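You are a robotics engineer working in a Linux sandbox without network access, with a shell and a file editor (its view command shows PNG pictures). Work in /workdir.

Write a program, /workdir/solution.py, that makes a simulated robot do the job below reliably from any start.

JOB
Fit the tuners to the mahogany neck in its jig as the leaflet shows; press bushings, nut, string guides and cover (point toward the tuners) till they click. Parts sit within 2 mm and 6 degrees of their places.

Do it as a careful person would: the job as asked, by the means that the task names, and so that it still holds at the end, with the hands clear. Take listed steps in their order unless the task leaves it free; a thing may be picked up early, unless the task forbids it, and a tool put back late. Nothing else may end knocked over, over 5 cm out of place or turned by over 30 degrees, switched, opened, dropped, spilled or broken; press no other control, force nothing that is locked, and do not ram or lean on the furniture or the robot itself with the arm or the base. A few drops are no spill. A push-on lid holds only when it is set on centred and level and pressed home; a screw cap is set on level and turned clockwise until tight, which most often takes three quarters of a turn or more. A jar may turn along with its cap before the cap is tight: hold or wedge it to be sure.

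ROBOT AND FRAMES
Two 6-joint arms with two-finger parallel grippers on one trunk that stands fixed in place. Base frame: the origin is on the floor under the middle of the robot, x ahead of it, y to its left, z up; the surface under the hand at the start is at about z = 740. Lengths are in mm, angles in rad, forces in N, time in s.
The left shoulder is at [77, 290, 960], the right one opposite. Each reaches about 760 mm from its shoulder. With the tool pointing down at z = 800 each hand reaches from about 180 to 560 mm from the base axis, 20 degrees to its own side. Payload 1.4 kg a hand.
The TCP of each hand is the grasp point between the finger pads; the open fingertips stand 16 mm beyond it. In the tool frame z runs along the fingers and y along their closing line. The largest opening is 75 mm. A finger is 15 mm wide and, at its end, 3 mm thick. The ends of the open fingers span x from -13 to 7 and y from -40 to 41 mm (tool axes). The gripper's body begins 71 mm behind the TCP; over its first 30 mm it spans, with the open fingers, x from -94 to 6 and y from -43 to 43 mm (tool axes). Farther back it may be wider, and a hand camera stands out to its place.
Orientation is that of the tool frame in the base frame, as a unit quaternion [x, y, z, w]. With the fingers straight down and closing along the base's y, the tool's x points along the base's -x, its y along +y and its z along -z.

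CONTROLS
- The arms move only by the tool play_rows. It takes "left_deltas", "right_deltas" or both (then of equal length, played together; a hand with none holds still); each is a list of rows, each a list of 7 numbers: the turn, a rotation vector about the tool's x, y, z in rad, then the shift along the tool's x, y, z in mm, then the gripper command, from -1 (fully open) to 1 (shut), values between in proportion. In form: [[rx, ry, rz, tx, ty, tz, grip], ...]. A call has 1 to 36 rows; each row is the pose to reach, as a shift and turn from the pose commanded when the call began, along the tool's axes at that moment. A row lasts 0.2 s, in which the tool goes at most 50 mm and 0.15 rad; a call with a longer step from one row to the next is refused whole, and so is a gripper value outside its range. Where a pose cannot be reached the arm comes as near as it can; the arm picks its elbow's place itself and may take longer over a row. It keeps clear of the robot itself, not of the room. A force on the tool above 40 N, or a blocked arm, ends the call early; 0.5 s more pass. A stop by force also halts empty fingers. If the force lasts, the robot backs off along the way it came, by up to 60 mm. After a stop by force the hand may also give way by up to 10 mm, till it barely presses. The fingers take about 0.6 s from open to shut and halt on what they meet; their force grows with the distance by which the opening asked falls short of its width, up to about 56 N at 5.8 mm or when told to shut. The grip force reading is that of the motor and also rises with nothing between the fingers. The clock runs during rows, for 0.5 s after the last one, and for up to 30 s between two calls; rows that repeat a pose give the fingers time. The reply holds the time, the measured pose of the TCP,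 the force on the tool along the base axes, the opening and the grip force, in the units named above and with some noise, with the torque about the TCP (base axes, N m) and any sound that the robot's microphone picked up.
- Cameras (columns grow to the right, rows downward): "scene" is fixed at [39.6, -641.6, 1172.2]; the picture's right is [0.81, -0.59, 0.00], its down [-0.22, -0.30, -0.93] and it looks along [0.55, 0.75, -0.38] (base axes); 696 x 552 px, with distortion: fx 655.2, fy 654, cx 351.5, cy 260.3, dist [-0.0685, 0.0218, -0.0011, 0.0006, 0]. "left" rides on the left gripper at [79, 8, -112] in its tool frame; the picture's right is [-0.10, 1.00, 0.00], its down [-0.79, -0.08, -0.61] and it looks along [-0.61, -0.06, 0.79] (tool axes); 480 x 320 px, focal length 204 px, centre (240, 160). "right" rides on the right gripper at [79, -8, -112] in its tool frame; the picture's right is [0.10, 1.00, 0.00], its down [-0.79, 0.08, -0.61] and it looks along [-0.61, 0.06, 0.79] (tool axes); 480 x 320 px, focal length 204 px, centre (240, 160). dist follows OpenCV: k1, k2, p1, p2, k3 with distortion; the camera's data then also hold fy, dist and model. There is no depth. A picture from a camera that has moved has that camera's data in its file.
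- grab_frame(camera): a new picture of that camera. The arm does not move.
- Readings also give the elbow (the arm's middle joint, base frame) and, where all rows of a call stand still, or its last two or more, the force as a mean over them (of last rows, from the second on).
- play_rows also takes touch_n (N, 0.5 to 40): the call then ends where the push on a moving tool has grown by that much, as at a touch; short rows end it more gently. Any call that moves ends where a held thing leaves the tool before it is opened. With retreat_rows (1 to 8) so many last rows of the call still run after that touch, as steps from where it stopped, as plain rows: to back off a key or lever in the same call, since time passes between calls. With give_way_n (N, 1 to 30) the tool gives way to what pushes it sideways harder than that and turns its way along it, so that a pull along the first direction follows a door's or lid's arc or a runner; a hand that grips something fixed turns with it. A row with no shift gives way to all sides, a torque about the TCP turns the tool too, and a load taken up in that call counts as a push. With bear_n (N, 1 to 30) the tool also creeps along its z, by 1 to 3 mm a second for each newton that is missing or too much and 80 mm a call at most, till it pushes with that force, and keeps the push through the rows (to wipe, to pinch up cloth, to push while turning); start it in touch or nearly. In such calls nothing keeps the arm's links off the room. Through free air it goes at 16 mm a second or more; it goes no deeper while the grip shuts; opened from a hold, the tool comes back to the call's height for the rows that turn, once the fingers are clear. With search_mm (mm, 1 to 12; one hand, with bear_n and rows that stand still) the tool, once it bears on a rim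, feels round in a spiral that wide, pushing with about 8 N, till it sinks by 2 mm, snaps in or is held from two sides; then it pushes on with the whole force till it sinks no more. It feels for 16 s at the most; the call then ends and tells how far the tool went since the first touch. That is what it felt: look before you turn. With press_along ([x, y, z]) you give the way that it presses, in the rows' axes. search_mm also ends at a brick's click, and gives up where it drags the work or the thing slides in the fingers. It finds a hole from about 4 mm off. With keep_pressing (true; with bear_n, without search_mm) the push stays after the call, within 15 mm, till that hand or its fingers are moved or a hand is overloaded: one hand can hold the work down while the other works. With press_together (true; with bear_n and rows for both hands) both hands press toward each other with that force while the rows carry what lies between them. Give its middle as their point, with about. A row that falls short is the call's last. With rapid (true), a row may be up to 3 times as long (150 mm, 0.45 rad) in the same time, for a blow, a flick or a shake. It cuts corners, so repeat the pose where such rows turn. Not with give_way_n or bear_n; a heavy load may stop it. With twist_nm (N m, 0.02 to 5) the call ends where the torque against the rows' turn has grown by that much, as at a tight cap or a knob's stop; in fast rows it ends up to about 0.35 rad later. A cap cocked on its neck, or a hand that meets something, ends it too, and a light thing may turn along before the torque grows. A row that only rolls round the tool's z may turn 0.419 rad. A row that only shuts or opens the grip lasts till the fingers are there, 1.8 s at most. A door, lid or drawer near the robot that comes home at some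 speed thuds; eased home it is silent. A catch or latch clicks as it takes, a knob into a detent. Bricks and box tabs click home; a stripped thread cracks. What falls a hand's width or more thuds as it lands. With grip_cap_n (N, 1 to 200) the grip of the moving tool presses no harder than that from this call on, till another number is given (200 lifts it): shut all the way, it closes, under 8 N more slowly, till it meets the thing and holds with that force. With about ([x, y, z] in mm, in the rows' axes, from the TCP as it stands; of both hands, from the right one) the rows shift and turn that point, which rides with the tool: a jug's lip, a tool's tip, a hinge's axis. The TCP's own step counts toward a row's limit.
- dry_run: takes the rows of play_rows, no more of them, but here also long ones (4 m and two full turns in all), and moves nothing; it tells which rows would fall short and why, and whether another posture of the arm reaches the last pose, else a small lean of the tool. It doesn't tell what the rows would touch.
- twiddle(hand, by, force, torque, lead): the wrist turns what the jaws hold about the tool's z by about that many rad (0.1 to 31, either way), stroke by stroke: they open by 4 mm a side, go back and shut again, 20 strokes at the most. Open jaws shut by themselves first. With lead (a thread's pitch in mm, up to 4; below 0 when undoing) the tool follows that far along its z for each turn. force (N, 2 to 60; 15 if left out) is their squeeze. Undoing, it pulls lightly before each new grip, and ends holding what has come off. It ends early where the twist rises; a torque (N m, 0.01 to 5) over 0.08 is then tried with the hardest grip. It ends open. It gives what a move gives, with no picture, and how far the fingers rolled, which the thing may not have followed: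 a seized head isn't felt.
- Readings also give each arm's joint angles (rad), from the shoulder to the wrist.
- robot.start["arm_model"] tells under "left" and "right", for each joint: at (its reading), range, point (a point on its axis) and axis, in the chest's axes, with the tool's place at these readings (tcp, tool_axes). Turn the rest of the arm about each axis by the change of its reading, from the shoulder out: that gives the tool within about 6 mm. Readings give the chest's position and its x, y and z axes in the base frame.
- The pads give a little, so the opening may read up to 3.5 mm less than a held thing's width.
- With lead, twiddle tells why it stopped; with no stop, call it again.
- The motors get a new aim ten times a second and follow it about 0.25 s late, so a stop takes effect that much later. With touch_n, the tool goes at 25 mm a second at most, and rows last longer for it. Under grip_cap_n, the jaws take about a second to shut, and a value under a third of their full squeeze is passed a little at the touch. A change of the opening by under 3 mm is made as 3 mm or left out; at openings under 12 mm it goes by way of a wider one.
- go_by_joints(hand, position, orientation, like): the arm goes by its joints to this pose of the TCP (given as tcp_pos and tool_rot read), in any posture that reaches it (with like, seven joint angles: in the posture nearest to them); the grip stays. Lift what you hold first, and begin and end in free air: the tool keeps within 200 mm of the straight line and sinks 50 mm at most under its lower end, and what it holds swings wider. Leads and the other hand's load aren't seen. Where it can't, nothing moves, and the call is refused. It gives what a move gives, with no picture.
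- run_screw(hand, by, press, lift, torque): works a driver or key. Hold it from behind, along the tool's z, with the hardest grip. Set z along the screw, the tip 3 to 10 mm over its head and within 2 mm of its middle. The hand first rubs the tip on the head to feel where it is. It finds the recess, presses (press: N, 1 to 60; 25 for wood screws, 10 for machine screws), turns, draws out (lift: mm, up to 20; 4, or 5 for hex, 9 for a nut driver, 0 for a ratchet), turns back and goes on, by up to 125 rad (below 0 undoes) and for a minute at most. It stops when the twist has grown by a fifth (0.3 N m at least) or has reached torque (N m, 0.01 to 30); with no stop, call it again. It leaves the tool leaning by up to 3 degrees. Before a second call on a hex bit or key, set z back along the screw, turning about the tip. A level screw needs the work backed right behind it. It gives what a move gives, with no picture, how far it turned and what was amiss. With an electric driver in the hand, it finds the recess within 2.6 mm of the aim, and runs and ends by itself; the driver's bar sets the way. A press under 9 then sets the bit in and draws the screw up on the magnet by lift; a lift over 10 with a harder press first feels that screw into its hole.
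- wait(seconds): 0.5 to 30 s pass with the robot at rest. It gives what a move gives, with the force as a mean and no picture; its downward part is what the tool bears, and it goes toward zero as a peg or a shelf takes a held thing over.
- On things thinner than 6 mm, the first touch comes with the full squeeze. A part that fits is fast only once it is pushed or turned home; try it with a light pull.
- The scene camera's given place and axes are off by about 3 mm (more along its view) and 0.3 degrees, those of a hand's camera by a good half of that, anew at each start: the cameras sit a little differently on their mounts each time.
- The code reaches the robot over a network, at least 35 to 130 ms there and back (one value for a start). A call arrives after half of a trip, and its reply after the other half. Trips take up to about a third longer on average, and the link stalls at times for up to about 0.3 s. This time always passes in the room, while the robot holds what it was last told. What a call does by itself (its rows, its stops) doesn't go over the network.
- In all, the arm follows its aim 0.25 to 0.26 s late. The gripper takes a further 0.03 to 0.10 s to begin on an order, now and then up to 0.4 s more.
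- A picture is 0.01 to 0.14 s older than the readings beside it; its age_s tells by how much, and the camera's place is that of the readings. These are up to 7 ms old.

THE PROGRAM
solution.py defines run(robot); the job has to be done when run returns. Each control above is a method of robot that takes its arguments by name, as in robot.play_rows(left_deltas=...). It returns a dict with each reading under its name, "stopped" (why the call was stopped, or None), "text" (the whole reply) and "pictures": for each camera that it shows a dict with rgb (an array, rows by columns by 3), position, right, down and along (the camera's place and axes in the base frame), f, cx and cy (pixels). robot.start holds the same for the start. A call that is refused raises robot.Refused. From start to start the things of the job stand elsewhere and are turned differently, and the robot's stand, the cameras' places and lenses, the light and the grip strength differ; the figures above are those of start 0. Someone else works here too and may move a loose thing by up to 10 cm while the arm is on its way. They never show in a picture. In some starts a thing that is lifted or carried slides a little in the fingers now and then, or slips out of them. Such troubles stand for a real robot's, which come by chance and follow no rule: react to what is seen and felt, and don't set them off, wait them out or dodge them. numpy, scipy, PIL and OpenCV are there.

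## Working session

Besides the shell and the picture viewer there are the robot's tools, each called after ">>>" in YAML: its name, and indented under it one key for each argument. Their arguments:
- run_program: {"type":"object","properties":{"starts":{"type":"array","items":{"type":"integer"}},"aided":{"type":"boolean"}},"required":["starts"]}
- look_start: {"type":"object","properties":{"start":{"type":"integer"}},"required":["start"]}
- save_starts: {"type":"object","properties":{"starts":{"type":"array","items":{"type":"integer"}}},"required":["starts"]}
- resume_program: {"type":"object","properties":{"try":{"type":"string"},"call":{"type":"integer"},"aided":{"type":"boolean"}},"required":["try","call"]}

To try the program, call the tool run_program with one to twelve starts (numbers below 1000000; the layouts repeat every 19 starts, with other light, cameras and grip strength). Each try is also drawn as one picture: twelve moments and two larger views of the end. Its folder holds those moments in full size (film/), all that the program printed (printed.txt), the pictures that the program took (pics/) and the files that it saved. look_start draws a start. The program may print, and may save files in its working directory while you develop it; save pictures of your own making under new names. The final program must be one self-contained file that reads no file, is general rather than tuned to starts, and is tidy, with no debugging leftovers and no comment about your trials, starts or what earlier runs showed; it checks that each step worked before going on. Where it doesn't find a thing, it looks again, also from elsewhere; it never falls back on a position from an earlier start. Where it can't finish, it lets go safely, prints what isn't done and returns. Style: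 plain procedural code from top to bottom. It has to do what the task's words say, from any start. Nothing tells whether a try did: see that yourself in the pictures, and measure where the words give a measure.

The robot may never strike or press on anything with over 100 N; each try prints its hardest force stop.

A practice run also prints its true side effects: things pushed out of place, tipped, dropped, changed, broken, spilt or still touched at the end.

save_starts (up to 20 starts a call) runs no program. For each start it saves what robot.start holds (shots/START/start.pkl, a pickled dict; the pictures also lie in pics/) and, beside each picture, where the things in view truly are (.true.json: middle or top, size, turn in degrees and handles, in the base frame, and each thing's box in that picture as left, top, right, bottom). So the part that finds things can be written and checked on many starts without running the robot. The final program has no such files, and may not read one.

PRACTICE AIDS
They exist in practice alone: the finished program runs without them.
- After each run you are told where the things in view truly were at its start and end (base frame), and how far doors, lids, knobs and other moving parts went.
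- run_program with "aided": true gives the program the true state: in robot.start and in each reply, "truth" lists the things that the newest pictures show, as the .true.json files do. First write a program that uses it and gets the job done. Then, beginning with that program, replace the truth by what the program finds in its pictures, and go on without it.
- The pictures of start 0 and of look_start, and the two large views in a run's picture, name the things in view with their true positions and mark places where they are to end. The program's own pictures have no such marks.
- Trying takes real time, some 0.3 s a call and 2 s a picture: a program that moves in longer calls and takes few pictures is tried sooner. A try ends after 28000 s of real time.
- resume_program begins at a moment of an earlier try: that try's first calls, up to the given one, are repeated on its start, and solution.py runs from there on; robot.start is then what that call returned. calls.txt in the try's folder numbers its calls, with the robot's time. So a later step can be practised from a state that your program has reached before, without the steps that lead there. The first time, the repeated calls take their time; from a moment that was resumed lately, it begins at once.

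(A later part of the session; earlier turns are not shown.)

```bash
cd /workdir && cat src/g_plan.py
```

```text
# ---------------------------------------------------------------- choosing grips

def gripper_points():
    """Points on the lower part of a finger (y from its inner face), on its upper part, and on the body."""
    def finger(levels, spacing):
        rows = []
        for z in levels:
            low, high, thick = (np.interp(-z, -FINGER_SECTIONS[:, 0], FINGER_SECTIONS[:, k]) for k in (1, 2, 3))
            across = np.linspace(low, high, int((high - low) / spacing) + 2)
            rows += [(x, y, z) for x in across for y in ((0, thick) if x in (low, high) or z == 16 else (thick,))]
        return np.array(rows)

    body = [(x, y, z) for x in (-94, 20) for y in (-43, -21, 0, 21, 43) for z in (-71, -101, -190)]
    body += [(79 + x, y, -112 + z) for x, z in ((15, 13), (-13, 15), (18, -18)) for y in (-24, -8, 8, 24)]
    return finger((16, 13, 10, 6, 2, -2, -6), 4), finger((-11, -18, -25, -33, -42, -51, -60), 14), np.array(body)


LOWER_FINGER, UPPER_FINGER, BODY_POINTS = gripper_points()
OPENING = 7.0  # by this much the fingers stand wider than a part as they come and go


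def grip_choices(kind, holds):
    """Tool poses in a part's frame. A hold is (its centre, the fingers' closing lines, its width, depths in the pads)."""
    tools, widths, costs = [], [], []
    for centre, lines, width, depths in holds:
        spots = np.array([(x, 0, 16 - depth) for x in (-2.5, 0.5, 3.3) for depth in depths] + [(x, 0, 16 - depths[0]) for x in (-4.2, 4.8)])
        inside = np.minimum(16 - spots[:, 2], np.minimum(6 - spots[:, 0], 0.8 * (spots[:, 0] + 5) + 0.6 * (16 - spots[:, 2])))
        for line in lines:
            for pitch in np.arange(-180, 180, 6) * DEG:
                rotation = turn(line) @ pointing_down(0, pitch)
                frames = pose(rotation, centre - spots @ rotation.T)
                x, y, z = np.moveaxis(apply(inverse(frames), S.shapes[kind].skin[:, :3]), -1, 0)
                fouled = (abs(y) > width / 2 + 0.3) & (abs(y) < width / 2 + 11 + 0.2 * (16 - z)) & (z < 17.5) & (x < 7.5) & (x > -6.5 - 0.8 * (16 - z))
                clear = ~fouled.any(1)
                tools += list(frames[clear])
                widths += [width] * clear.sum()
                costs += list(0.25 * np.maximum(4.2 - inside[clear], 0) ** 2 + 0.02 * abs(spots[clear, 0] - 0.5))
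    tools, widths = np.array(tools), np.array(widths)
    return Record(tools=tools, widths=widths, costs=np.array(costs), righting=righting_costs(kind, tools, widths + OPENING))


def righting_costs(kind, tools, openings):
    """For each grip, the cost of standing the part upright on the table with it."""
    up, slack = S.shapes[kind].rests[0]
    if up[2] < 1:
        return np.inf
    return np.min([table_cost(rested(kind, turn(tools[:, :3, 1] * share * slack * DEG), TABLE * Z) @ tools, openings) + 2.5 * share**2
                   for share in (-1, -0.5, 0, 0.5, 1)], 0)


def part_grips():
    around = np.outer(np.arange(0, 360, 15) * DEG, Z)
    along_x, along_y, along_z = around[6::12], around[::12], np.outer([-90 * DEG, 90 * DEG], X)
    post = [((0, 0, 27), around, 5.8, (7,))]
    holds = {"far tuner": post, "near tuner": post,
             "bushing": [((0, 0, 6.9), around, 14.1, (1.3, 2.2, 3, 3.8, 5)), ((0, 0, 1.8), around, 9.1, (1.4, 2.0))],
             "guide": [((0, 0, 14.1), around, 11.0, (2.2, 3, 3.8, 5, 7)), ((0, 0, 7.4), around, 7.0, (1.4, 2.2))],
             "nut": [*(((0, 0, z), along_x, 43.0, (1.2, 1.8, 2.6, 3.6, 5)) for z in (2, 4.75, 7.5)),
                     *(((0, 0, z), along_y, 4.5, (1.4, 2.2, 3)) for z in (1.5, 8)), ((0, 0, 4.75), along_z, 9.5, (1.0, 1.6))],
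             "cover": [((0, -0.7, 7.5), along_y, 36.1, (1, 2.2, 3, 3.8)), ((0, 7.3, 7.5), along_x, 20.8, (1, 2.2, 3, 3.8)),
                       ((0, -4.7, 7.5), along_x, 18.0, (1, 2.2, 3)), ((0, 0, 2.2), along_y, 21.3, (1.4, 2.2, 3))]}
    return {kind: grip_choices(kind, holds[kind]) for kind in holds}


def map_obstacles(ignored=None):
    """Heights of the bench and of all parts but one, widened a little and a lot."""
    map_ground()
    heights = S.ground.copy()
    for part in S.parts:
        if part is not ignored:
            points = apply(part.frame, S.shapes[part.kind].skin[:, :3])
            cells = np.clip((points[:, :2] - MAP_CORNER + 0.5).astype(int), 0, np.subtract(MAP_SIZE, 1))
            np.maximum.at(heights, tuple(cells.T), points[:, 2])
    x, y = np.arange(MAP_SIZE[0]) + MAP_CORNER[0], np.arange(MAP_SIZE[1]) + MAP_CORNER[1]
    leaflet = TABLE + np.outer(np.clip(2.4 * (x - 205), 0, 300), y > -105)
    heights = np.maximum(heights, leaflet).astype(np.float32)
    S.obstacles = [cv2.dilate(heights, cv2.getStructuringElement(cv2.MORPH_ELLIPSE, (size, size))) for size in (3, 7, 13)]


def clash_cost(tools, openings, obstacles=None, stroke=OPENING):
    """How close the gripper comes to things in these poses, as it shuts by a stroke; infinite where it would touch them."""
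    def gap(points, heights):
        world = apply(tools.astype(np.float32), points.astype(np.float32))
        return (world[..., 2] - ground_at(world, heights)).min(-1)

    def both(finger):
        points = finger + np.reshape(openings, (-1, 1, 1)) * Y / 2
        return np.concatenate([points, points * [1, -1, 1]], 1)

    tight, wide, wider = obstacles or S.obstacles
    pad = LOWER_FINGER[(LOWER_FINGER[:, 1] == 0) & (LOWER_FINGER[:, 2] > 8)] - stroke * Y / 2
    tips, near = gap(both(np.vstack([LOWER_FINGER, pad])), tight), gap(both(LOWER_FINGER), wide)
    rest = np.minimum(gap(both(UPPER_FINGER), wider), gap(BODY_POINTS, wider) - 3)
    cost = 0.5 * np.maximum(1.8 - tips, 0) ** 2 + np.clip(0.5 - near, 0, 2) + 0.04 * np.maximum(8 - rest, 0) ** 2
    return np.where((tips > 0.3) & (rest > 1.5), cost, np.inf)


def tilt_cost(tools):
    """A penalty for tool poses that lean; infinite where they lean too far."""
    lean, roll = np.arccos(np.clip(-tools[:, 2, 2], -1, 1)), abs(tools[:, 2, 1])
    return np.where((lean < 61 * DEG) & (roll < 0.72), 2.2 * lean**2 + 3 * roll**2, np.inf)


def pose_cost(hand, tools, openings, stroke=OPENING):
    """How poorly these tool poses suit the arm and the room round them."""
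    costs, openings = tilt_cost(tools), np.broadcast_to(openings, len(tools))
    chosen = np.nonzero(costs < np.inf)[0]
    down = tools[chosen]
    costs[chosen] += reach_cost(hand, down) + 0.3 * np.minimum(reach_cost(hand, shifted(down, 30 * Z)), 10) + body_cost(down, openings[chosen])
    chosen = np.nonzero(costs < np.inf)[0]
    costs[chosen] += clash_cost(tools[chosen], openings[chosen], stroke=stroke)
    for refused in S.arm[hand].refused:
        apart = length((tools[chosen] - refused)[:, :3] / [0.7, 0.7, 0.7, 70])
        costs[chosen] += 6 * np.exp(-np.sum(apart**2, 1))
    return costs


def table_cost(tools, openings):
    """How poorly these tool poses would do over a bare table."""
    costs = tilt_cost(tools)
    chosen = np.nonzero(costs < np.inf)[0]
    costs[chosen] += clash_cost(tools[chosen], openings[chosen], [np.broadcast_to(TABLE, MAP_SIZE)] * 3)
    return costs


def handiest(tools, openings, costs, count):
    """Those of these tool poses that do best over a bare table, no two of them turned alike."""
    costs = costs + table_cost(tools, openings)
    ranked = np.argsort(costs)[:np.sum(costs < np.inf)]
    first = np.unique(np.round(tools[ranked, :3, :3].reshape(-1, 9) * 12) + 0.0, axis=0, return_index=True)[1]
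    return ranked[np.sort(first)[:count]]


def upright_spin(frame):
    """The same pose of a round part, spun so that its y axis is level."""
    level = np.cross(Z, frame[:3, 2])
    level = unit(level) if length(level) > 1e-4 else Y
    return pose(np.c_[np.cross(level, frame[:3, 2]), level, frame[:3, 2]], frame[:3, 3])


def spun(frame, angles):
    return frame @ pose(turn(np.outer(angles, Z)))


def equal_goals(kind, goal):
    """The poses that are as good as the goal, by the part's symmetry."""
    count = S.shapes[kind].spins or 24
    return spun(goal, np.arange(count) * 2 * np.pi / count)


def unspun(tools):
    """The same grips on a round part, spun so that the fingers close along its y axis."""
    return pose(turn(np.outer(np.arctan2(tools[:, 0, 1], tools[:, 1, 1]), Z))) @ tools


def finishing_costs(hand, kind, goal):
    """For each grip, the least cost of bringing the part to the goal with it."""
    grips = S.grips[kind]
    tools = grips.tools if S.shapes[kind].spins else unspun(grips.tools)
    _, first, back = np.unique(np.round(tools.reshape(-1, 16), 2) + 0.0, axis=0, return_index=True, return_inverse=True)
    return np.min([pose_cost(hand, frame @ tools[first], grips.widths[first] + OPENING) for frame in equal_goals(kind, goal)], 0)[back]


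def pick_costs(hand, part):
    grips = S.grips[part.kind]
    tools = part.frame @ grips.tools
    costs = pose_cost(hand, tools, grips.widths + OPENING) + grips.costs
    for tried_hand, tried in part.failed:
        costs += (tried_hand == hand) * 4 * np.exp(-(length(tools[:, :3, :3] - tried[:3, :3]).sum(1) / 0.9) ** 2)
    return costs


def free_spots(kind, hands, near, count=5):
    """Level, empty places on the bench that suit both of these hands."""
    def is_even(radius):
        disc = cv2.getStructuringElement(cv2.MORPH_ELLIPSE, (2 * int(radius) + 1,) * 2)
        return ground_at(grid, cv2.dilate(S.obstacles[0], disc) - cv2.erode(S.ground, disc)) < 0.5

    radius = S.shapes[kind].radius - 6 * kind.endswith("tuner")
    grid = np.array([(x, y, 0.0) for x in range(int(TABLE_FRONT + radius) + 25, 170, 4) for y in range(-300, 420, 12)])
    grid[:, 2] = ground_at(grid)
    usable = is_even(radius + 2) & (grid[:, 2] < 755) & (grid[:, 0] + S.origin[0] > 240)
    spots, cramped = grid[usable], sum(~is_even(radius + more)[usable] for more in (6, 10, 14))
    crowding = np.maximum(ground_at(spots, cv2.dilate(S.obstacles[0], np.ones((91, 91)))) - spots[:, 2] - 10, 0)
    costs = crowding / 20 + 0.6 * cramped + length(spots[:, :2] - near[:2]) / 250 + 0.7 * (spots[:, 2] > TABLE + 1)
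    for hand in hands:
        outward = np.arctan2(*(spots + S.origin - [60, 300 * SIDE[hand], 0])[:, 1::-1].T)
        options = [pose(turn(np.outer(outward, Z)) @ pointing_down(0, pitch), spots + 25 * Z) for pitch in (0, 0.3, 0.6)]
        costs = costs + np.min([reach_cost(hand, tools) + body_cost(tools) + 1.2 * k for k, tools in enumerate(options)], 0)
    chosen = []
    while len(chosen) < count and costs.min(initial=np.inf) < np.inf:
        chosen.append(spots[costs.argmin()])
        costs[length((spots - chosen[-1]) / [45, 130, 100]) < 1] = np.inf
    return chosen


def rested(kind, rotations, spot):
    """Poses of a part with these orientations that just touch level ground at a spot."""
    model = S.shapes[kind]
    positions = spot - rotations @ np.array(model.weight, float)
    positions[:, 2] = spot[2] - (rotations[:, 2] @ model.hull.T).min(1)
    return pose(rotations, positions)


def releases(kind, rest, slack, tools, openings, grip_costs):
    """Ways to let a part go within so many degrees of a resting attitude, as (tool poses, which grips, costs)."""
    which = np.arange(len(tools))
    if not S.shapes[kind].spins:
        tools, which = np.vstack([unspun(tools), pose(turn(np.pi * Z)) @ unspun(tools)]), np.tile(which, 2)
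    shares = np.repeat(np.linspace(-1, 1, 9), len(tools))
    tools, which = np.tile(tools, (9, 1, 1)), np.tile(which, 9)
    rotations = turn(tools[:, :3, 1] @ rest.T * shares[:, None] * slack * DEG) @ rest
    placed, costs = rested(kind, rotations, TABLE * Z) @ tools, grip_costs[which] + 2.5 * shares**2
    chosen = handiest(placed, openings[which], costs, 40)
    return placed[chosen], which[chosen], costs[chosen]


def onward_costs(kind, rest, places, finishing):
    """For a part at rest in each of these places, the least cost of taking it to its goal, or of standing it up first."""
    grips, costs = S.grips[kind], np.full(len(places), 22 + 3 * np.arccos(rest[2, 2]))
    tools, openings = rested(kind, rest[None], TABLE * Z) @ grips.tools, grips.widths + OPENING
    for hand in HANDS:
        extra = np.minimum(finishing[hand], 8 + grips.righting) + grips.costs
        for k in handiest(tools, openings, extra, 40):
            costs = np.minimum(costs, extra[k] + pose_cost(hand, places @ tools[k], openings[k]))
    return costs


def staging(hand, kind, tools, openings, grip_costs, goal, finishing):
    """The best way to set a part down for a fresh grip, as (which of these grips, the tool's pose, the cost)."""
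    best = (None, None, np.inf)
    finisher = min(HANDS, key=lambda each: finishing[each].min())
    spots = np.reshape(free_spots(kind, {hand, finisher}, goal[:3, 3]), (-1, 1, 3))
    places = pose(turn(np.outer(np.arange(24) * 15 * DEG, Z)), spots - TABLE * Z).reshape(-1, 4, 4)
    for up, slack in S.shapes[kind].rests if len(places) else []:
        rest = with_up(np.array(up, float))
        options = releases(kind, rest, slack, tools, openings, grip_costs)
        later = onward_costs(kind, rest, places, finishing) if len(options[0]) else None
        for placed, which, cost in zip(*options):
            costs = cost + later + pose_cost(hand, places @ placed, openings[which])
            if costs.min() < best[2]:
                best = (which, places[costs.argmin()] @ placed, costs.min())
    return best


def plan_move(part, goal, detour):
    """Chooses the hand and the grip that bring a part to its goal, or else, at the cost of a detour, a step nearer to it."""
    grips, plans = S.grips[part.kind], []
    costs = {hand: pick_costs(hand, part) for hand in HANDS}
    finishing = {hand: finishing_costs(hand, part.kind, goal) for hand in HANDS}
    for hand in HANDS:
        total = costs[hand] + finishing[hand]
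        plans.append((total.min(), hand, total.argmin(), True))
    for hand in HANDS if min(plans)[0] > detour + 2 else []:
        chosen = np.nonzero(costs[hand] < min(costs[hand].min() + 8, min(plans)[0] - detour))[0]
        if len(chosen):
            which, _, cost = staging(hand, part.kind, grips.tools[chosen], grips.widths[chosen] + OPENING, costs[hand][chosen], goal, finishing)
            if cost < np.inf:
                plans.append((cost + detour, hand, chosen[which], False))
    cost, hand, index, direct = min(plans)
    return Record(hand=hand, grip=grips.tools[index], width=grips.widths[index], direct=direct, cost=cost)


def pressing_poses(top):
    """Tool poses with the fingertips' flat ends or their lowest edge on a point, and where that point is in the tool."""
    yaws, pitches = np.array([(yaw, pitch) for yaw in range(0, 360, 10) for pitch in (0, *range(10, 41, 5))]).T * DEG
    rotations = np.array([pointing_down(yaw, pitch) for yaw, pitch in zip(yaws, pitches)])
    tips = np.outer(np.where(pitches > 0, 5.8, 0.5), X) + 16.3 * Z
    return pose(rotations, top - np.einsum("nij,nj->ni", rotations, tips)), tips


def plan_drag(part):
    """Chooses how to drag a part to where the fingers have more room, as (cost, hand, tool, its touching point, way)."""
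    model, plans = S.shapes[part.kind], [(np.inf, None, None, None, None)]
    skin, hub = apply(part.frame, model.skin[:, :3]), apply(part.frame, np.array([model.weight], float))[0]
    tools, tips = pressing_poses(skin[np.argmax(skin[:, 2] - 0.3 * length(skin[:, :2] - hub[:2]))])
    for way in (turn(np.outer(np.arange(0, 360, 30) * DEG, Z))[:, None, :, 0] * np.array([12, 22, 36])[:, None]).reshape(-1, 3):
        if resting_lift(model, shifted(part.frame, np.outer([0.3, 0.6, 1], way))).max() < 2 and hub[0] + way[0] > TABLE_FRONT + 20:
            there = new_part(part.kind, shifted(part.frame, way))
            later = min(40, *(pick_costs(hand, there).min() for hand in HANDS)) + length(way) / 20
            for hand in HANDS:
                costs = later + pose_cost(hand, tools, 0, 0) + pose_cost(hand, shifted(tools, way), 0, 0)
                plans.append((costs.min(), hand, tools[costs.argmin()], tips[costs.argmin()], way))
    return min(plans, key=lambda plan: plan[0])
```

```bash
cd /workdir && cat src/d_parts.py
```

```text
# ---------------------------------------------------------------- the parts' shapes

IVORY, BRASS, DARK, STEEL, MIRROR, SHADED = range(6)
CRADLE = ((0, 230, 15, 302, -16, "jig"), (0, -20, 37, 14, 0, "any"), (0, 517, 37, 14, 0, "any"))
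PEGS = [(0, y, 3.0, 753.0) for y in np.linspace(-238, 4, 6)] + [(0, y, 4.5, 756.0) for y in (56, 104)]


def sphere_directions(count):
    height = 1 - (2 * np.arange(count) + 1) / count
    angle = np.arange(count) * np.pi * (3 - 5**0.5)
    return np.c_[np.sqrt(1 - height**2) * np.cos(angle), np.sqrt(1 - height**2) * np.sin(angle), height]


SIGHTS = sphere_directions(300)


def solid(material, outline, levels, frame=np.eye(4)):
    """A convex solid: the outline, scaled and raised as each (scale, height) of the levels says."""
    rings = np.array([apply(frame, np.c_[np.array(outline) * scale, np.full(len(outline), height)]) for scale, height in levels])
    following = np.roll(rings, -1, 1)
    faces = list(np.stack([rings[:-1], following[:-1], following[1:], rings[1:]], 2).reshape(-1, 4, 3))
    faces += [rings[0, ::-1], rings[-1]]
    normals = np.array([unit(np.cross(face, np.roll(face, -1, 0)).sum(0)) for face in faces])
    offsets = np.array([face[0] @ normal for face, normal in zip(faces, normals)])
    return Record(material=material, faces=faces, normals=normals, offsets=offsets, corners=rings.reshape(-1, 3))


def turned_solid(material, levels, frame=np.eye(4)):
    return solid(material, circle(0, 0, 0.987, 0, 16)[:, :2], levels, frame)


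def rounded(wide, long, radius):
    angles = np.repeat(np.arange(4), 3) * 90 * DEG + np.tile([0, 45, 90], 4) * DEG
    signs = np.repeat([[1, 1], [-1, 1], [-1, -1], [1, -1]], 3, 0)
    return signs * [wide - radius, long - radius] + radius * np.c_[np.cos(angles), np.sin(angles)]


def block(material, x, y, wide, long, bottom, top):
    return solid(material, np.array(rectangle(x, y, wide, long, 0))[:, :2], [(1, bottom), (1, top)])


def hidden(solids, points, sights):
    """For each line of sight and each point, whether one of the solids is in the way."""
    result = np.zeros((len(sights), len(points)), bool)
    for body in solids:
        slope = (sights @ body.normals.T + 1e-7).astype(np.float32)[:, None]
        crossing = (body.offsets - 0.03 - points @ body.normals.T).astype(np.float32) / slope
        result |= np.where(slope < 0, crossing, 0).max(-1) < np.where(slope > 0, crossing, np.inf).min(-1)
    return result


def shape(solids, anchors, spacing, **facts):
    """Samples of a part's surface and edges, and the directions from which each can be seen.

    The anchors tell where in the part each telling material shows most, the clearest first.
    Among the facts, spins counts the turns about z that look alike (0 for a round part), and rests lists
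    the attitudes to set it down in: the direction that then points up, and how many degrees it may be off.
    The lever tells how much a turn about z matters when the part is fitted.
    """
    skin, edges = [], []
    for body in solids:
        triangles = np.array([(face[0], face[k], face[k + 1], normal) for face, normal in zip(body.faces, body.normals)
                              for k in range(1, len(face) - 1)])
        first, second = triangles[:, 1] - triangles[:, 0], triangles[:, 2] - triangles[:, 0]
        areas = np.cumsum(length(np.cross(first, second)) / 2)
        count = np.arange(int(areas[-1] / spacing**2) + 1) + 0.5
        which = np.searchsorted(areas, count * areas[-1] / len(count))
        shares = np.outer(count, [0.7549, 0.5698]) % 1
        shares = np.where(shares.sum(1, keepdims=True) > 1, 1 - shares, shares)
        points = triangles[which, 0] + shares[:, :1] * first[which] + shares[:, 1:] * second[which]
        skin.append(np.c_[points, triangles[which, 3], np.full(len(count), body.material)])
        sides = {}
        for face, normal in zip(body.faces, body.normals):
            for start, end in zip(face, np.roll(face, -1, 0)):
                sides.setdefault(tuple(sorted((tuple(start), tuple(end)))), []).append(normal)
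        for (start, end), normals in sides.items():
            step = np.subtract(end, start)
            count = max(round(length(step) / (1.5 * spacing)), 1)
            if length(step) > 0.3:
                edges += [np.r_[start + step * (k + 0.5) / count, unit(step), normals[0], normals[1], length(step) / count]
                          for k in range(count)]
    skin, edges = np.vstack(skin), np.array(edges)
    skin_seen = ~hidden(solids, skin[:, :3] + 0.05 * skin[:, 3:6], SIGHTS)
    edge_seen = ~hidden(solids, edges[:, :3] + 0.05 * (edges[:, 6:9] + edges[:, 9:12]), SIGHTS)
    outer, outer_edges = skin_seen.any(0), edge_seen.any(0)
    corners = np.vstack([body.corners for body in solids])
    hull = np.vstack([corners[np.unique((corners @ SIGHTS.T).argmax(0))], skin[outer, :3][::outer.sum() // 70 + 1]])
    colour = next(iter(anchors))
    return Record(solids=solids, anchors=anchors, colour=colour, patch=spacing**2, skin=skin[outer], edges=edges[outer_edges],
                  skin_seen=skin_seen[:, outer], edge_seen=edge_seen[:, outer_edges], hull=hull,
                  radius=length(corners - anchors[colour]).max(), **facts)


def with_up(up):
    """The shortest turn that makes this direction of a part point up."""
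    axis = np.cross(unit(up), Z)
    return turn((unit(axis) if length(axis) > 1e-6 else X) * np.arccos(np.clip(unit(up)[2], -1, 1)))


def attitudes(resting, leaning, yaws):
    """Orientations in which a part may lie, and for each whether it would rest so on level ground."""
    ups = np.array([with_up(np.array(up, float)) for up in [*resting, *leaning]])
    spins = turn(np.outer(np.radians(yaws), Z))
    return Record(rotations=(spins[None] @ ups[:, None]).reshape(-1, 3, 3), resting=unit(np.array(resting, float)),
                  level=np.repeat(np.arange(len(ups)) < len(resting), len(spins)))


def tipped(degrees, toward=(0,)):
    return [(np.sin(a) * np.cos(b), np.sin(a) * np.sin(b), np.cos(a)) for a in np.radians(degrees) for b in np.radians(toward)]


def tuner_shape(side):
    """Origin under the post, x toward the button; the shaft and most of the housing lie to this side."""
    offset = 7.6 * side
    solids = [solid(STEEL, rounded(9.85, 11.7, 3.7), [(1, 0), (1, 10.15)], pose(position=1.8 * side * Y)),
              turned_solid(STEEL, [(4.0, 10.15), (4.0, 15)]), turned_solid(STEEL, [(2.85, 15), (2.85, 36.9)]),
              turned_solid(STEEL, [(1.35, 9.85), (1.35, 26.5)], pose(turn(Y * np.pi / 2), (0, offset, 6.1))),
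              solid(IVORY, rounded(6.85, 8.9, 4.7), [(1, 4.45), (1, 7.75)], pose(position=(33.1, offset, 0)))]
    fallen = [X, Y, -Y, (0.97, 0, -0.25), (0, 0.97, -0.25), (0.05, -0.93, -0.36), (-0.3, 0.9, -0.31), (-0.62, 0, -0.79)]
    leaning = tipped((18, 36), range(0, 360, 45)) + tipped((56, 80, 118), range(0, 360, 60))
    return shape(solids, {IVORY: (33.1, offset, 6), STEEL: (0, 1.8 * side, 8)}, 2.0, weight=(2, 1.5 * side, 8), spins=1, lever=20, needed=3, scatter=6,
                 rests=[(Z, 28), (side * Y, 12)], attitudes=attitudes([Z, *np.multiply(fallen, [1, side, 1])], leaning, range(0, 360, 8)))


def part_shapes():
    bushing = [turned_solid(BRASS, [(4.55, 0), (4.55, 5.9)]), turned_solid(BRASS, [(7.04, 5.9), (7.04, 7.8), (6.5, 9)]),
               turned_solid(DARK, [(3.1, -0.08), (3.1, 9.08)])]
    guide = [turned_solid(STEEL, [(1.2, 0), (1.8, 0.8), (1.8, 6.3)]), turned_solid(STEEL, [(3.45, 6.3), (3.45, 12.6)]),
             turned_solid(STEEL, [(5.4, 12.6), (5.4, 15.7)])]
    nut = [block(IVORY, 0, 0, 21.5, 2.25, 0, 9.5)]
    cover = [block(DARK, 0, 0, 3.5, 10.7, 0, 6.15),
             solid(IVORY, [(0, -19.1), (7, -11.7), (10.5, 17.15), (-10.5, 17.15), (-7, -11.7)], [(1, 6.15), (1, 8.9)])]
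    rolled_nut = [(x, *np.array(up)[[0, 2]]) for x in (-0.25, 0, 0.25) for up in tipped(range(-60, 91, 30))]
    return {
        "far tuner": tuner_shape(-1), "near tuner": tuner_shape(1),
        "bushing": shape(bushing, {BRASS: (0, 0, 6)}, 1.2, weight=(0, 0, 6), spins=0, lever=0, needed=6, scatter=4,
                         rests=[(Z, 20), (*tipped((63,)), 42), (-Z, 20)],
                         attitudes=attitudes(tipped((0, 63, 180)), tipped((15, 30, 45, 80, 95, 115, 135, 158)), range(0, 360, 15))),
        "guide": shape(guide, {STEEL: (0, 0, 10)}, 1.1, weight=(0, 0, 11.5), spins=0, lever=0, needed=2, scatter=6,
                       rests=[(*tipped((73,)), 40), (-Z, 15)],
                       attitudes=attitudes(tipped((73, 180)), tipped((0, 20, 40, 57, 90, 108, 128, 155)), range(0, 360, 12))),
        "nut": shape(nut, {IVORY: (0, 0, 5)}, 1.8, weight=(0, 0, 5), spins=2, lever=90, needed=1, scatter=10,
                     rests=[(Z, 16), (Y, 36), (-Y, 36), (-Z, 16)],
                     attitudes=attitudes([Y, Z], rolled_nut, range(0, 180, 5))),
        "cover": shape(cover, {IVORY: (0, 0, 7.5)}, 1.7, weight=(0, 0, 6), spins=1, lever=25, needed=1, scatter=6,
                       rests=[(Z, 14), *((up, 60) for up in tipped((38, -38))), (-Z, 30)],
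                       attitudes=attitudes([Z, -Z], tipped((14, 28, 42, 60), range(0, 360, 45)), range(0, 360, 10))),
    }


# ---------------------------------------------------------------- finding parts in pictures

MAP_CORNER, MAP_SIZE = np.array([-330, -450]), (660, 1130)
# Tones of the surfaces behind the parts, and how far they vary.
BACKDROP = {"mat": (0, 0, 0, 0.035, 0.035, 0.14), "wood": (0.53, -0.08, -0.2, 0.05, 0.06, 0.16),
            "jig": (0.43, -0.18, 0.45, 0.04, 0.07, 0.16), "nest": (-0.2, 0.62, -0.1, 0.1, 0.1, 0.2),
            "mahogany": (0.7, -0.06, -0.2, 0.08, 0.07, 0.2), "dim": (0.55, -0.15, -0.7, 0.16, 0.2, 0.4),
            "any": (0.3, 0, 0, 2, 2, 2)}


def ground_blocks():
    """What parts may rest on, as (outline of the top, backdrop of top and sides), from low to high."""
    blocks = [(np.array(rectangle(x, 100, 250, 900, TABLE)), TABLE, "any", "any") for x in (TABLE_FRONT - 248, 465)]
    for name, top, side in (("strip", "wood", "dim"), ("board", "wood", "dim"), ("jig", "jig", "dim"),
                            ("nest", "nest", "nest"), ("cork", "dim", "dim")):
        body, *slab = SLABS[name]
        frame = S.body[body]
        blocks.append((apply(frame, np.array(rectangle(*slab))), 754 if slab[-1] > 754 else TABLE, top, side))
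        if name == "strip":
            blocks += [(apply(frame, circle(*peg, 8)), 749, "jig", "dim") for peg in PEGS]
    head = [(k * x, y, HEAD_TOP) for k in (1, -1) for x, y in HEAD_SIDE] + [(k * 22, NUT_EDGE, HEAD_TOP) for k in (1, -1)]
    shank = [(k * neck_half_width(y), y, FINGERBOARD_TOP) for k in (1, -1) for y in (NUT_EDGE, NECK_END)]
    if S.cradle is not None:
        blocks += [(apply(S.cradle, np.array(rectangle(*slab))), TABLE, top, "dim") for *slab, top in CRADLE]
    if S.neck_known:
        neck = S.body["neck"]
        tops = ((head, "mahogany"), (rectangle(0, 103.5, 21.5, 2.6, 20.5), "dim"), (rectangle(0, 98.7, 21.5, 2.2, 23.2), "dim"),
                (shank, "any"), (rectangle(0, 121, 21.5, 15, FINGERBOARD_TOP), "dim"))
        blocks += [(apply(neck, np.array(outline)), neck[2, 3] + 13 * (name == "dim"), name, "dim" if name == "dim" else "any") for outline, name in tops]
    return blocks


def map_ground():
    S.ground = np.full(MAP_SIZE, TABLE, np.float32)
    for outline, _, _, _ in ground_blocks():
        fill(S.ground, (outline[:, :2] - MAP_CORNER)[:, ::-1], float(outline[:, 2].mean()))
    S.footing = cv2.erode(S.ground, np.ones((3, 3)))


def ground_at(points, ground=None):
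    cells = np.clip((points[..., :2] - MAP_CORNER + 0.5).astype(int), 0, np.subtract(MAP_SIZE, 1))
    return (S.ground if ground is None else ground)[cells[..., 0], cells[..., 1]]


def evidence(view):
    """For each material, a map of how well each pixel speaks for it rather than for the bare bench."""
    if getattr(view, "maps", None) is not None:
        return view.maps
    labels = np.zeros(PICTURE, np.uint8)
    for outline, foot, top, side in ground_blocks():
        for points, name in ((np.vstack([outline, outline * [1, 1, 0] + foot * Z]), side), (outline, top)):
            fill(labels, silhouette(view.camera, points), list(BACKDROP).index(name))
    table = np.array(list(BACKDROP.values()), np.float32)[labels]
    mean = cv2.GaussianBlur(table[..., :3], (0, 0), 1.1)
    variance = cv2.GaussianBlur(table[..., :3] ** 2 + table[..., 3:] ** 2, (0, 0), 1.1) - mean**2
    tone, rgb = cv2.GaussianBlur(view.tone, (0, 0), 0.6), cv2.GaussianBlur(view.rgb, (0, 0), 0.6)
    grain = (2.2 / (rgb[..., [0, 2, 1]] + 2)) ** 2
    away = tone - mean
    away[..., 2] = np.where(away[..., 2] < 0, away[..., 2] / 4, away[..., 2])
    strange = np.clip((np.sqrt(np.sum(away**2 / (variance + grain), -1)) - 1.8) / 1.8, 0, 1)
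    red, blue, light = np.moveaxis(tone, -1, 0)

    def within(value, low, high, margin):
        return np.clip(np.minimum(value - low, high - value) / margin + 1, 0, 1)

    glare = within(rgb[..., 1], 238, 999, 20)
    ivory = within(red, 0.24, 0.35, 0.08) * within(blue, -0.06, 0.13, 0.07) * (0.6 + 0.4 * within(light, 0.2, 9, 0.5))
    brass = within(blue, -9, -0.3, 0.17) * within(red, 0.1, 0.8, 0.2)
    steel = within(red, 0.17, 0.33, 0.1) * within(blue, 0.11, 0.3, 0.1)
    ivory, brass, steel = np.maximum(ivory, glare * (blue > -0.05)), np.maximum(brass, glare * 0.8), np.maximum(steel, glare * (blue > 0.05))
    dark = within(light, -9, -0.9, 0.6)
    view.maps = np.array([strange * (1.7 * ivory + 0.3) - 1, strange * (1.7 * brass + 0.3) - 1, 1.2 * dark - 0.4,
                          strange * (0.8 * steel + 0.8) - 0.6, strange * (0.6 - 0.4 * ivory * (light > 0.2)) - 0.12,
                          strange * (0.7 * ivory + 0.6) - 0.3], np.float32)
    view.maps[:, (labels == list(BACKDROP).index("any")) | (view.mask > 0)] = 0
    view.slopes = np.dstack([cv2.Sobel(np.sqrt(view.rgb + 2), cv2.CV_32F, *order, scale=1 / 8) for order in ((1, 0), (0, 1))])
    return view.maps


def choose(weights, count):
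    """For each row, so many columns drawn evenly by weight, and the weight that each then stands for."""
    total = weights.sum(1) + 1e-9
    running = np.cumsum(weights, 1) / total[:, None] + np.arange(len(weights))[:, None]
    wanted = (np.arange(count) + 0.5) / count + np.arange(len(weights))[:, None]
    index = np.searchsorted(running.ravel(), wanted) - weights.shape[1] * np.arange(len(weights))[:, None]
    return np.clip(index, 0, weights.shape[1] - 1), total / count


def sights_of(model, frames, view):
    """The direction to the camera in each part frame, and the nearest tabulated direction."""
    sight = unit(apply(inverse(frames), view.camera[None, :3, 3])[:, 0] - model.weight)
    return sight, (sight @ SIGHTS.T).argmax(1)


def visible_skin(model, frames, view, count):
    """Points spread evenly over what shows of the part, their materials, and the area of each."""
    sight, nearest = sights_of(model, frames, view)
    facing = sight @ model.skin[:, 3:6].T
    index, area = choose(np.maximum(facing, 0) * model.skin_seen[nearest] * model.patch, count)
    skin = model.skin[index]
    mirrored = 2 * np.take_along_axis(facing, index, 1)[..., None] * skin[..., 3:6] - sight[:, None]
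    low = (skin[..., 6] == STEEL) & (np.sum(mirrored * frames[:, None, 2, :3], -1) < 0.05)
    steep = (skin[..., 6] == IVORY) & (np.sum(skin[..., 3:6] * frames[:, None, 2, :3], -1) < 0.45)
    return apply(frames, skin[..., :3]), np.select([low, steep], [MIRROR, SHADED], skin[..., 6]).astype(int), area


def visible_edges(model, frames, view, count):
    """Points spread along the part's outline and creases, their directions, and the length of each."""
    sight, nearest = sights_of(model, frames, view)
    edges = model.edges
    first, second = sight @ edges[:, 6:9].T > 0, sight @ edges[:, 9:12].T > 0
    crease = np.sum(edges[:, 6:9] * edges[:, 9:12], 1) < 0.5
    shown = ((first != second) + 0.5 * (first & second & crease)) * model.edge_seen[nearest]
    index, step = choose(shown * edges[:, 12] * np.sqrt(np.maximum(1 - (sight @ edges[:, 3:6].T) ** 2, 0)), count)
    return apply(frames, edges[index, :3]), edges[index, 3:6] @ np.swapaxes(frames[:, :3, :3], 1, 2), step


def unhidden(view, points, pixels):
    """Which points are behind neither the gripper nor the bench."""
    line = points + np.multiply.outer([1.5, 5, 10, 18], unit(view.camera[:3, 3] - points))
    return (sample(view.mask, pixels, cv2.INTER_NEAREST) == 0) & np.all(ground_at(line, S.footing) < line[..., 2] + 0.5, 0)


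def resting_lift(model, frames):
    """How far each pose has to be raised to just touch the ground."""
    points = apply(frames, model.hull)
    return (ground_at(points, S.footing) - points[..., 2]).max(-1)


def resolution(view, point):
    return FOCAL / max(project(view.camera, point)[1], 1)


def in_sight(view, point, margin=0.0):
    pixel, depth = project(view.camera, np.asarray(point, float))
    border = 3 + margin * FOCAL / max(depth, 1)
    return (depth > 30 and np.all(pixel > border) and np.all(pixel < np.array(PICTURE[::-1]) - border)
            and not view.mask[int(pixel[1]), int(pixel[0])])


def rough_poses(model, views, spot, anchor, count):
    """The poses with a point of the part near a spot that best fit the colours in the views, trying all attitudes."""
    rotations, level = model.attitudes.rotations, model.attitudes.level
    near = ground_at(spot + np.vstack([circle(0, 0, share * (model.radius + 4), 0, 24) for share in (0.3, 0.6, 1)]))
    if np.ptp(near) < 1:
        keep = level | (np.arange(len(level)) % 3 == 0)
        rotations, level = rotations[keep], level[keep]
    steps = np.linspace(-model.scatter, model.scatter, 7)
    shifts = np.array([(x, y, 0) for x in steps for y in steps if np.hypot(x, y) < 1.1 * model.scatter])
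    frames = pose(rotations, spot - rotations @ np.array(anchor, float))
    hull = apply(frames, model.hull).astype(np.float32)
    lifts = np.stack([(ground_at(hull + shift, S.footing) - hull[..., 2]).max(1) for shift in shifts.astype(np.float32)], 1)
    middle = np.median(lifts, 1, keepdims=True)
    frames, score = shifted(frames, middle * Z), 0
    for view in views:
        points, material, area = visible_skin(model, frames, view, 48)
        centres = spot + shifts + lifts[..., None] * Z
        moves = project(view.camera, centres)[0] - project(view.camera, spot + middle[..., None] * Z)[0]
        pixels = project(view.camera, points)[0][:, None].astype(np.float32) + moves[:, :, None].astype(np.float32)
        pixels[..., 1] = np.clip(pixels[..., 1], 0, PICTURE[0] - 1) + (PICTURE[0] * material[:, None]).astype(np.float32)
        maps = evidence(view).reshape(-1, PICTURE[1])
        score = score + sample(maps, pixels).sum(-1) * area[:, None] * min(resolution(view, spot), 1.5)
    best = score.argmax(1)
    rows = np.arange(len(best))
    frames, score = shifted(frames, shifts[best] + (lifts[rows, best][:, None] - middle) * Z), score[rows, best]
    chosen = []
    marks = apply(frames, model.hull[::len(model.hull) // 8]) if model.spins else apply(frames, np.outer([0, 12], Z))
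    for wanted, quota in ((level, count // 2), (~level, count)):
        left = np.where(wanted, score, -np.inf)
        while len(chosen) < quota and left.max() > -np.inf:
            chosen.append(left.argmax())
            left[length(marks - marks[chosen[-1]]).max(1) < 0.2 * model.radius + 1] = -np.inf
    return frames[chosen], level[chosen]


def edge_errors(model, frames, view, reach, count=72):
    """Matches the part's edges in a view; gives their points, gains, errors in pixels and merits."""
    points, tangents, step = visible_edges(model, frames, view, count)
    pixels, normals, gain, _ = edge_geometry(view.camera, points, tangents)
    steps = np.arange(-np.ceil(reach) - 1, np.ceil(reach) + 1.1, 1.0 if reach > 2.5 else 0.5)
    slopes = np.dstack([sample(view.slopes[..., k:k + 3].copy(), pixels[:, :, None] + normals[:, :, None] * steps[:, None]).reshape(-1, len(steps), 3)
                        for k in (0, 3)]).reshape(-1, len(steps), 2, 3)
    flat = normals.reshape(-1, 1, 2, 1).astype(np.float32)
    across = length(slopes[:, :, 0] * flat[:, :, 0] + slopes[:, :, 1] * flat[:, :, 1])
    clarity = across**2 / (np.sum(slopes**2, (2, 3)) + 0.02)
    merit = clarity**2 * across / (across + 0.5) * np.exp(-0.5 * (steps / reach) ** 2) * (abs(steps) <= reach)
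    error, merit = best_peaks(across, merit, steps)
    free = unhidden(view, points, pixels)
    return points, gain, error.reshape(free.shape), merit.reshape(free.shape) * free, step[:, None] * free


def refine(model, views, frames, prior, twists=0.0, rests=True, reaches=(3.0, 2.2, 1.5, 1.0, 0.8)):
    """Pulls the poses onto the edges in the views.

    The prior is each pose's information matrix, and the twists tell how far each pose starts from the expected one.
    """
    total = np.zeros((len(frames), 6)) + twists
    for reach in reaches:
        hub = apply(frames, np.array([model.weight], float))
        slopes, errors, weights, scales = [], [], [], []
        for view in views:
            evidence(view)
            size = resolution(view, hub[0, 0])
            points, gain, error, merit, step = edge_errors(model, frames, view, max(reach * size, 1.5))
            slopes.append(np.concatenate([np.cross(points - hub, gain), gain], -1))
            errors.append(error)
            weights.append(merit * step * size / 3)
            scales.append(np.full(error.shape, max(reach * size / 3, 0.45)))
        slopes, errors, weights, scales = (np.concatenate(each, 1) for each in (slopes, errors, weights, scales))
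        fixed, pull = prior + np.diag([20, 20, 20, 0.1, 0.1, 0.1]), -np.einsum("hij,hj->hi", np.broadcast_to(prior, (len(frames), 6, 6)), total)
        fixed = np.broadcast_to(fixed, (len(frames), 6, 6)).copy()
        if rests:
            fixed[:, 5, 5] += np.where(prior[..., 0, 0] > 1e3, 30, 1)
            pull[:, 5] += np.where(prior[..., 0, 0] > 1e3, 30, 1) * np.clip(resting_lift(model, frames), -2, 2)
        move = np.zeros((len(frames), 6))
        for _ in range(3):
            weight = weights / (scales**2 + (errors - np.einsum("hni,hi->hn", slopes, move)) ** 2)
            weighted = np.swapaxes(slopes * weight[..., None], 1, 2)
            move = np.linalg.solve(fixed + weighted @ slopes, pull[..., None] + weighted @ errors[..., None])[..., 0]
        total += move
        spin = turn(move[:, :3])
        frames = pose(spin @ frames[:, :3, :3], np.einsum("hij,hj->hi", spin, frames[:, :3, 3] - hub[:, 0]) + hub[:, 0] + move[:, 3:])
    return frames


def appraise(model, views, frames):
    """For each pose: the evidence for it, and the shares of its colours and of its edges that fit."""
    colour = area_seen = edges = length_seen = 1e-6
    for view in views:
        maps, size = evidence(view), resolution(view, frames[0, :3, 3])
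        points, material, area = visible_skin(model, frames, view, 240)
        pixels = project(view.camera, points)[0]
        area = (area * min(size, 1.5))[:, None] * unhidden(view, points, pixels)
        area_seen = area_seen + np.sum(area * np.array([1, 1, 1, 1, 0.3, 0.5])[material], 1)
        pixels[..., 1] = np.clip(pixels[..., 1], 0, PICTURE[0] - 1) + PICTURE[0] * material
        colour = colour + np.sum(area * sample(maps.reshape(-1, PICTURE[1]), pixels), 1)
        _, _, error, merit, step = edge_errors(model, frames, view, 1.5, 120)
        step = step * min(size, 1.5)
        edges = edges + np.sum(merit * np.exp(-(error / (0.5 + 0.25 * size)) ** 2) * step, 1)
        length_seen = length_seen + step.sum(1)
    return colour + 4 * (edges - 0.15 * length_seen), colour / area_seen, edges / length_seen


def views_on(views, spot, count=3):
    """The few views that show a spot best."""
    showing = [view for view in views if in_sight(view, spot, 6)]
    return sorted(showing, key=lambda view: length(view.camera[:3, 3] - spot) + 60 * (not in_sight(view, spot, 25)))[:count]


def new_part(kind, frame, **facts):
    """A part is fitted once it is in its place, and lodged if it is stuck there askew."""
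    return Record(kind=kind, frame=frame, fitted=False, lodged=False, inspected=False, tries=0, failed=[], **facts)


def identify(kinds, views, spot, material):
    """The part of one of these kinds that best explains a material that the views show at a spot."""
    best = None
    for kind in kinds:
        model = S.shapes[kind]
        frames, level = rough_poses(model, views, spot, model.anchors[material], 16)
        prior = np.where(level[:, None, None], np.diag([3e4, 3e4, 0, 0, 0, 0]), np.diag([8.0, 8, 0, 0, 0, 0]))
        frames = refine(model, views, frames, prior)
        score, colour, edges = appraise(model, views, frames)
        uneven = np.ptp(ground_at(apply(frames, model.hull * 1.2 - 0.2 * np.array(model.weight))), axis=1) > 1
        score -= abs(score) * (np.where(level, 0, np.where(uneven, 0.03, 0.12)) + 0.05 * np.maximum(abs(resting_lift(model, frames)) - 1, 0))
        k = score.argmax()
        if best is None or score[k] > best.score:
            best = new_part(kind, frames[k], score=score[k], colour=colour[k], edges=edges[k])
    return best


def spots_of(views, material, size, least, area):
    """Places on the bench where a material shows in the views, the clearest first."""
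    grid = np.stack(np.meshgrid(np.arange(*area[0], 1.5), np.arange(*area[1], 1.5), indexing="ij"), -1)
    points = np.dstack([grid, ground_at(grid, S.footing) + 6])
    total, weights = 0, 0.02
    for view in views:
        pixels, depth = project(view.camera, points)
        weight = (depth > 30) * (sample(view.mask, pixels, cv2.INTER_NEAREST) == 0) * (200 / length(points - view.camera[:3, 3])) ** 5
        total, weights = total + weight * np.maximum(sample(evidence(view)[material], pixels), 0), weights + weight
    smooth = cv2.GaussianBlur(total / weights, (0, 0), size / 1.5)
    peaks = (smooth >= cv2.dilate(smooth, np.ones((9, 9)))) & (smooth > least)
    return points[peaks][np.argsort(-smooth[peaks])]


def middle_of(part):
    return apply(part.frame, np.array([S.shapes[part.kind].weight], float))[0]


def distance_to(part, point):
    model = S.shapes[part.kind]
    return length((apply(part.frame, model.skin[:, :3]) - point)[:, :2]).min()


def find_parts(views, area, known):
    """The parts that the views show within an area, ((least x, greatest x), (least y, greatest y)), besides those known."""
    found, fitted = [], [part.kind for part in known if part.fitted]
    for material, size, least in ((IVORY, 5, 0.18), (BRASS, 3.5, 0.2), (STEEL, 3, 0.13)):
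        wanted = [kind for kind, model in S.shapes.items() if material in model.anchors and fitted.count(kind) < model.needed]
        for spot in spots_of(views, material, size, least, area) if wanted else []:
            showing = views_on(views, spot)
            if not showing or any(distance_to(part, spot) < 3 for part in [*known, *(each for each in found if each.edges > 0.3)]):
                continue
            part = identify(wanted, showing, spot, material)
            if abs(resting_lift(S.shapes[part.kind], part.frame)) < 4 and part.colour > 0.15 and part.edges > 0.12 and part.colour + 3 * part.edges > 0.95:
                found.append(part)
    kept = []
    for part in sorted(found, key=lambda part: -part.score):
        if all(distance_to(better, middle_of(part)) > 2.5 for better in [*kept, *known]):
            kept.append(part)
    return kept
```

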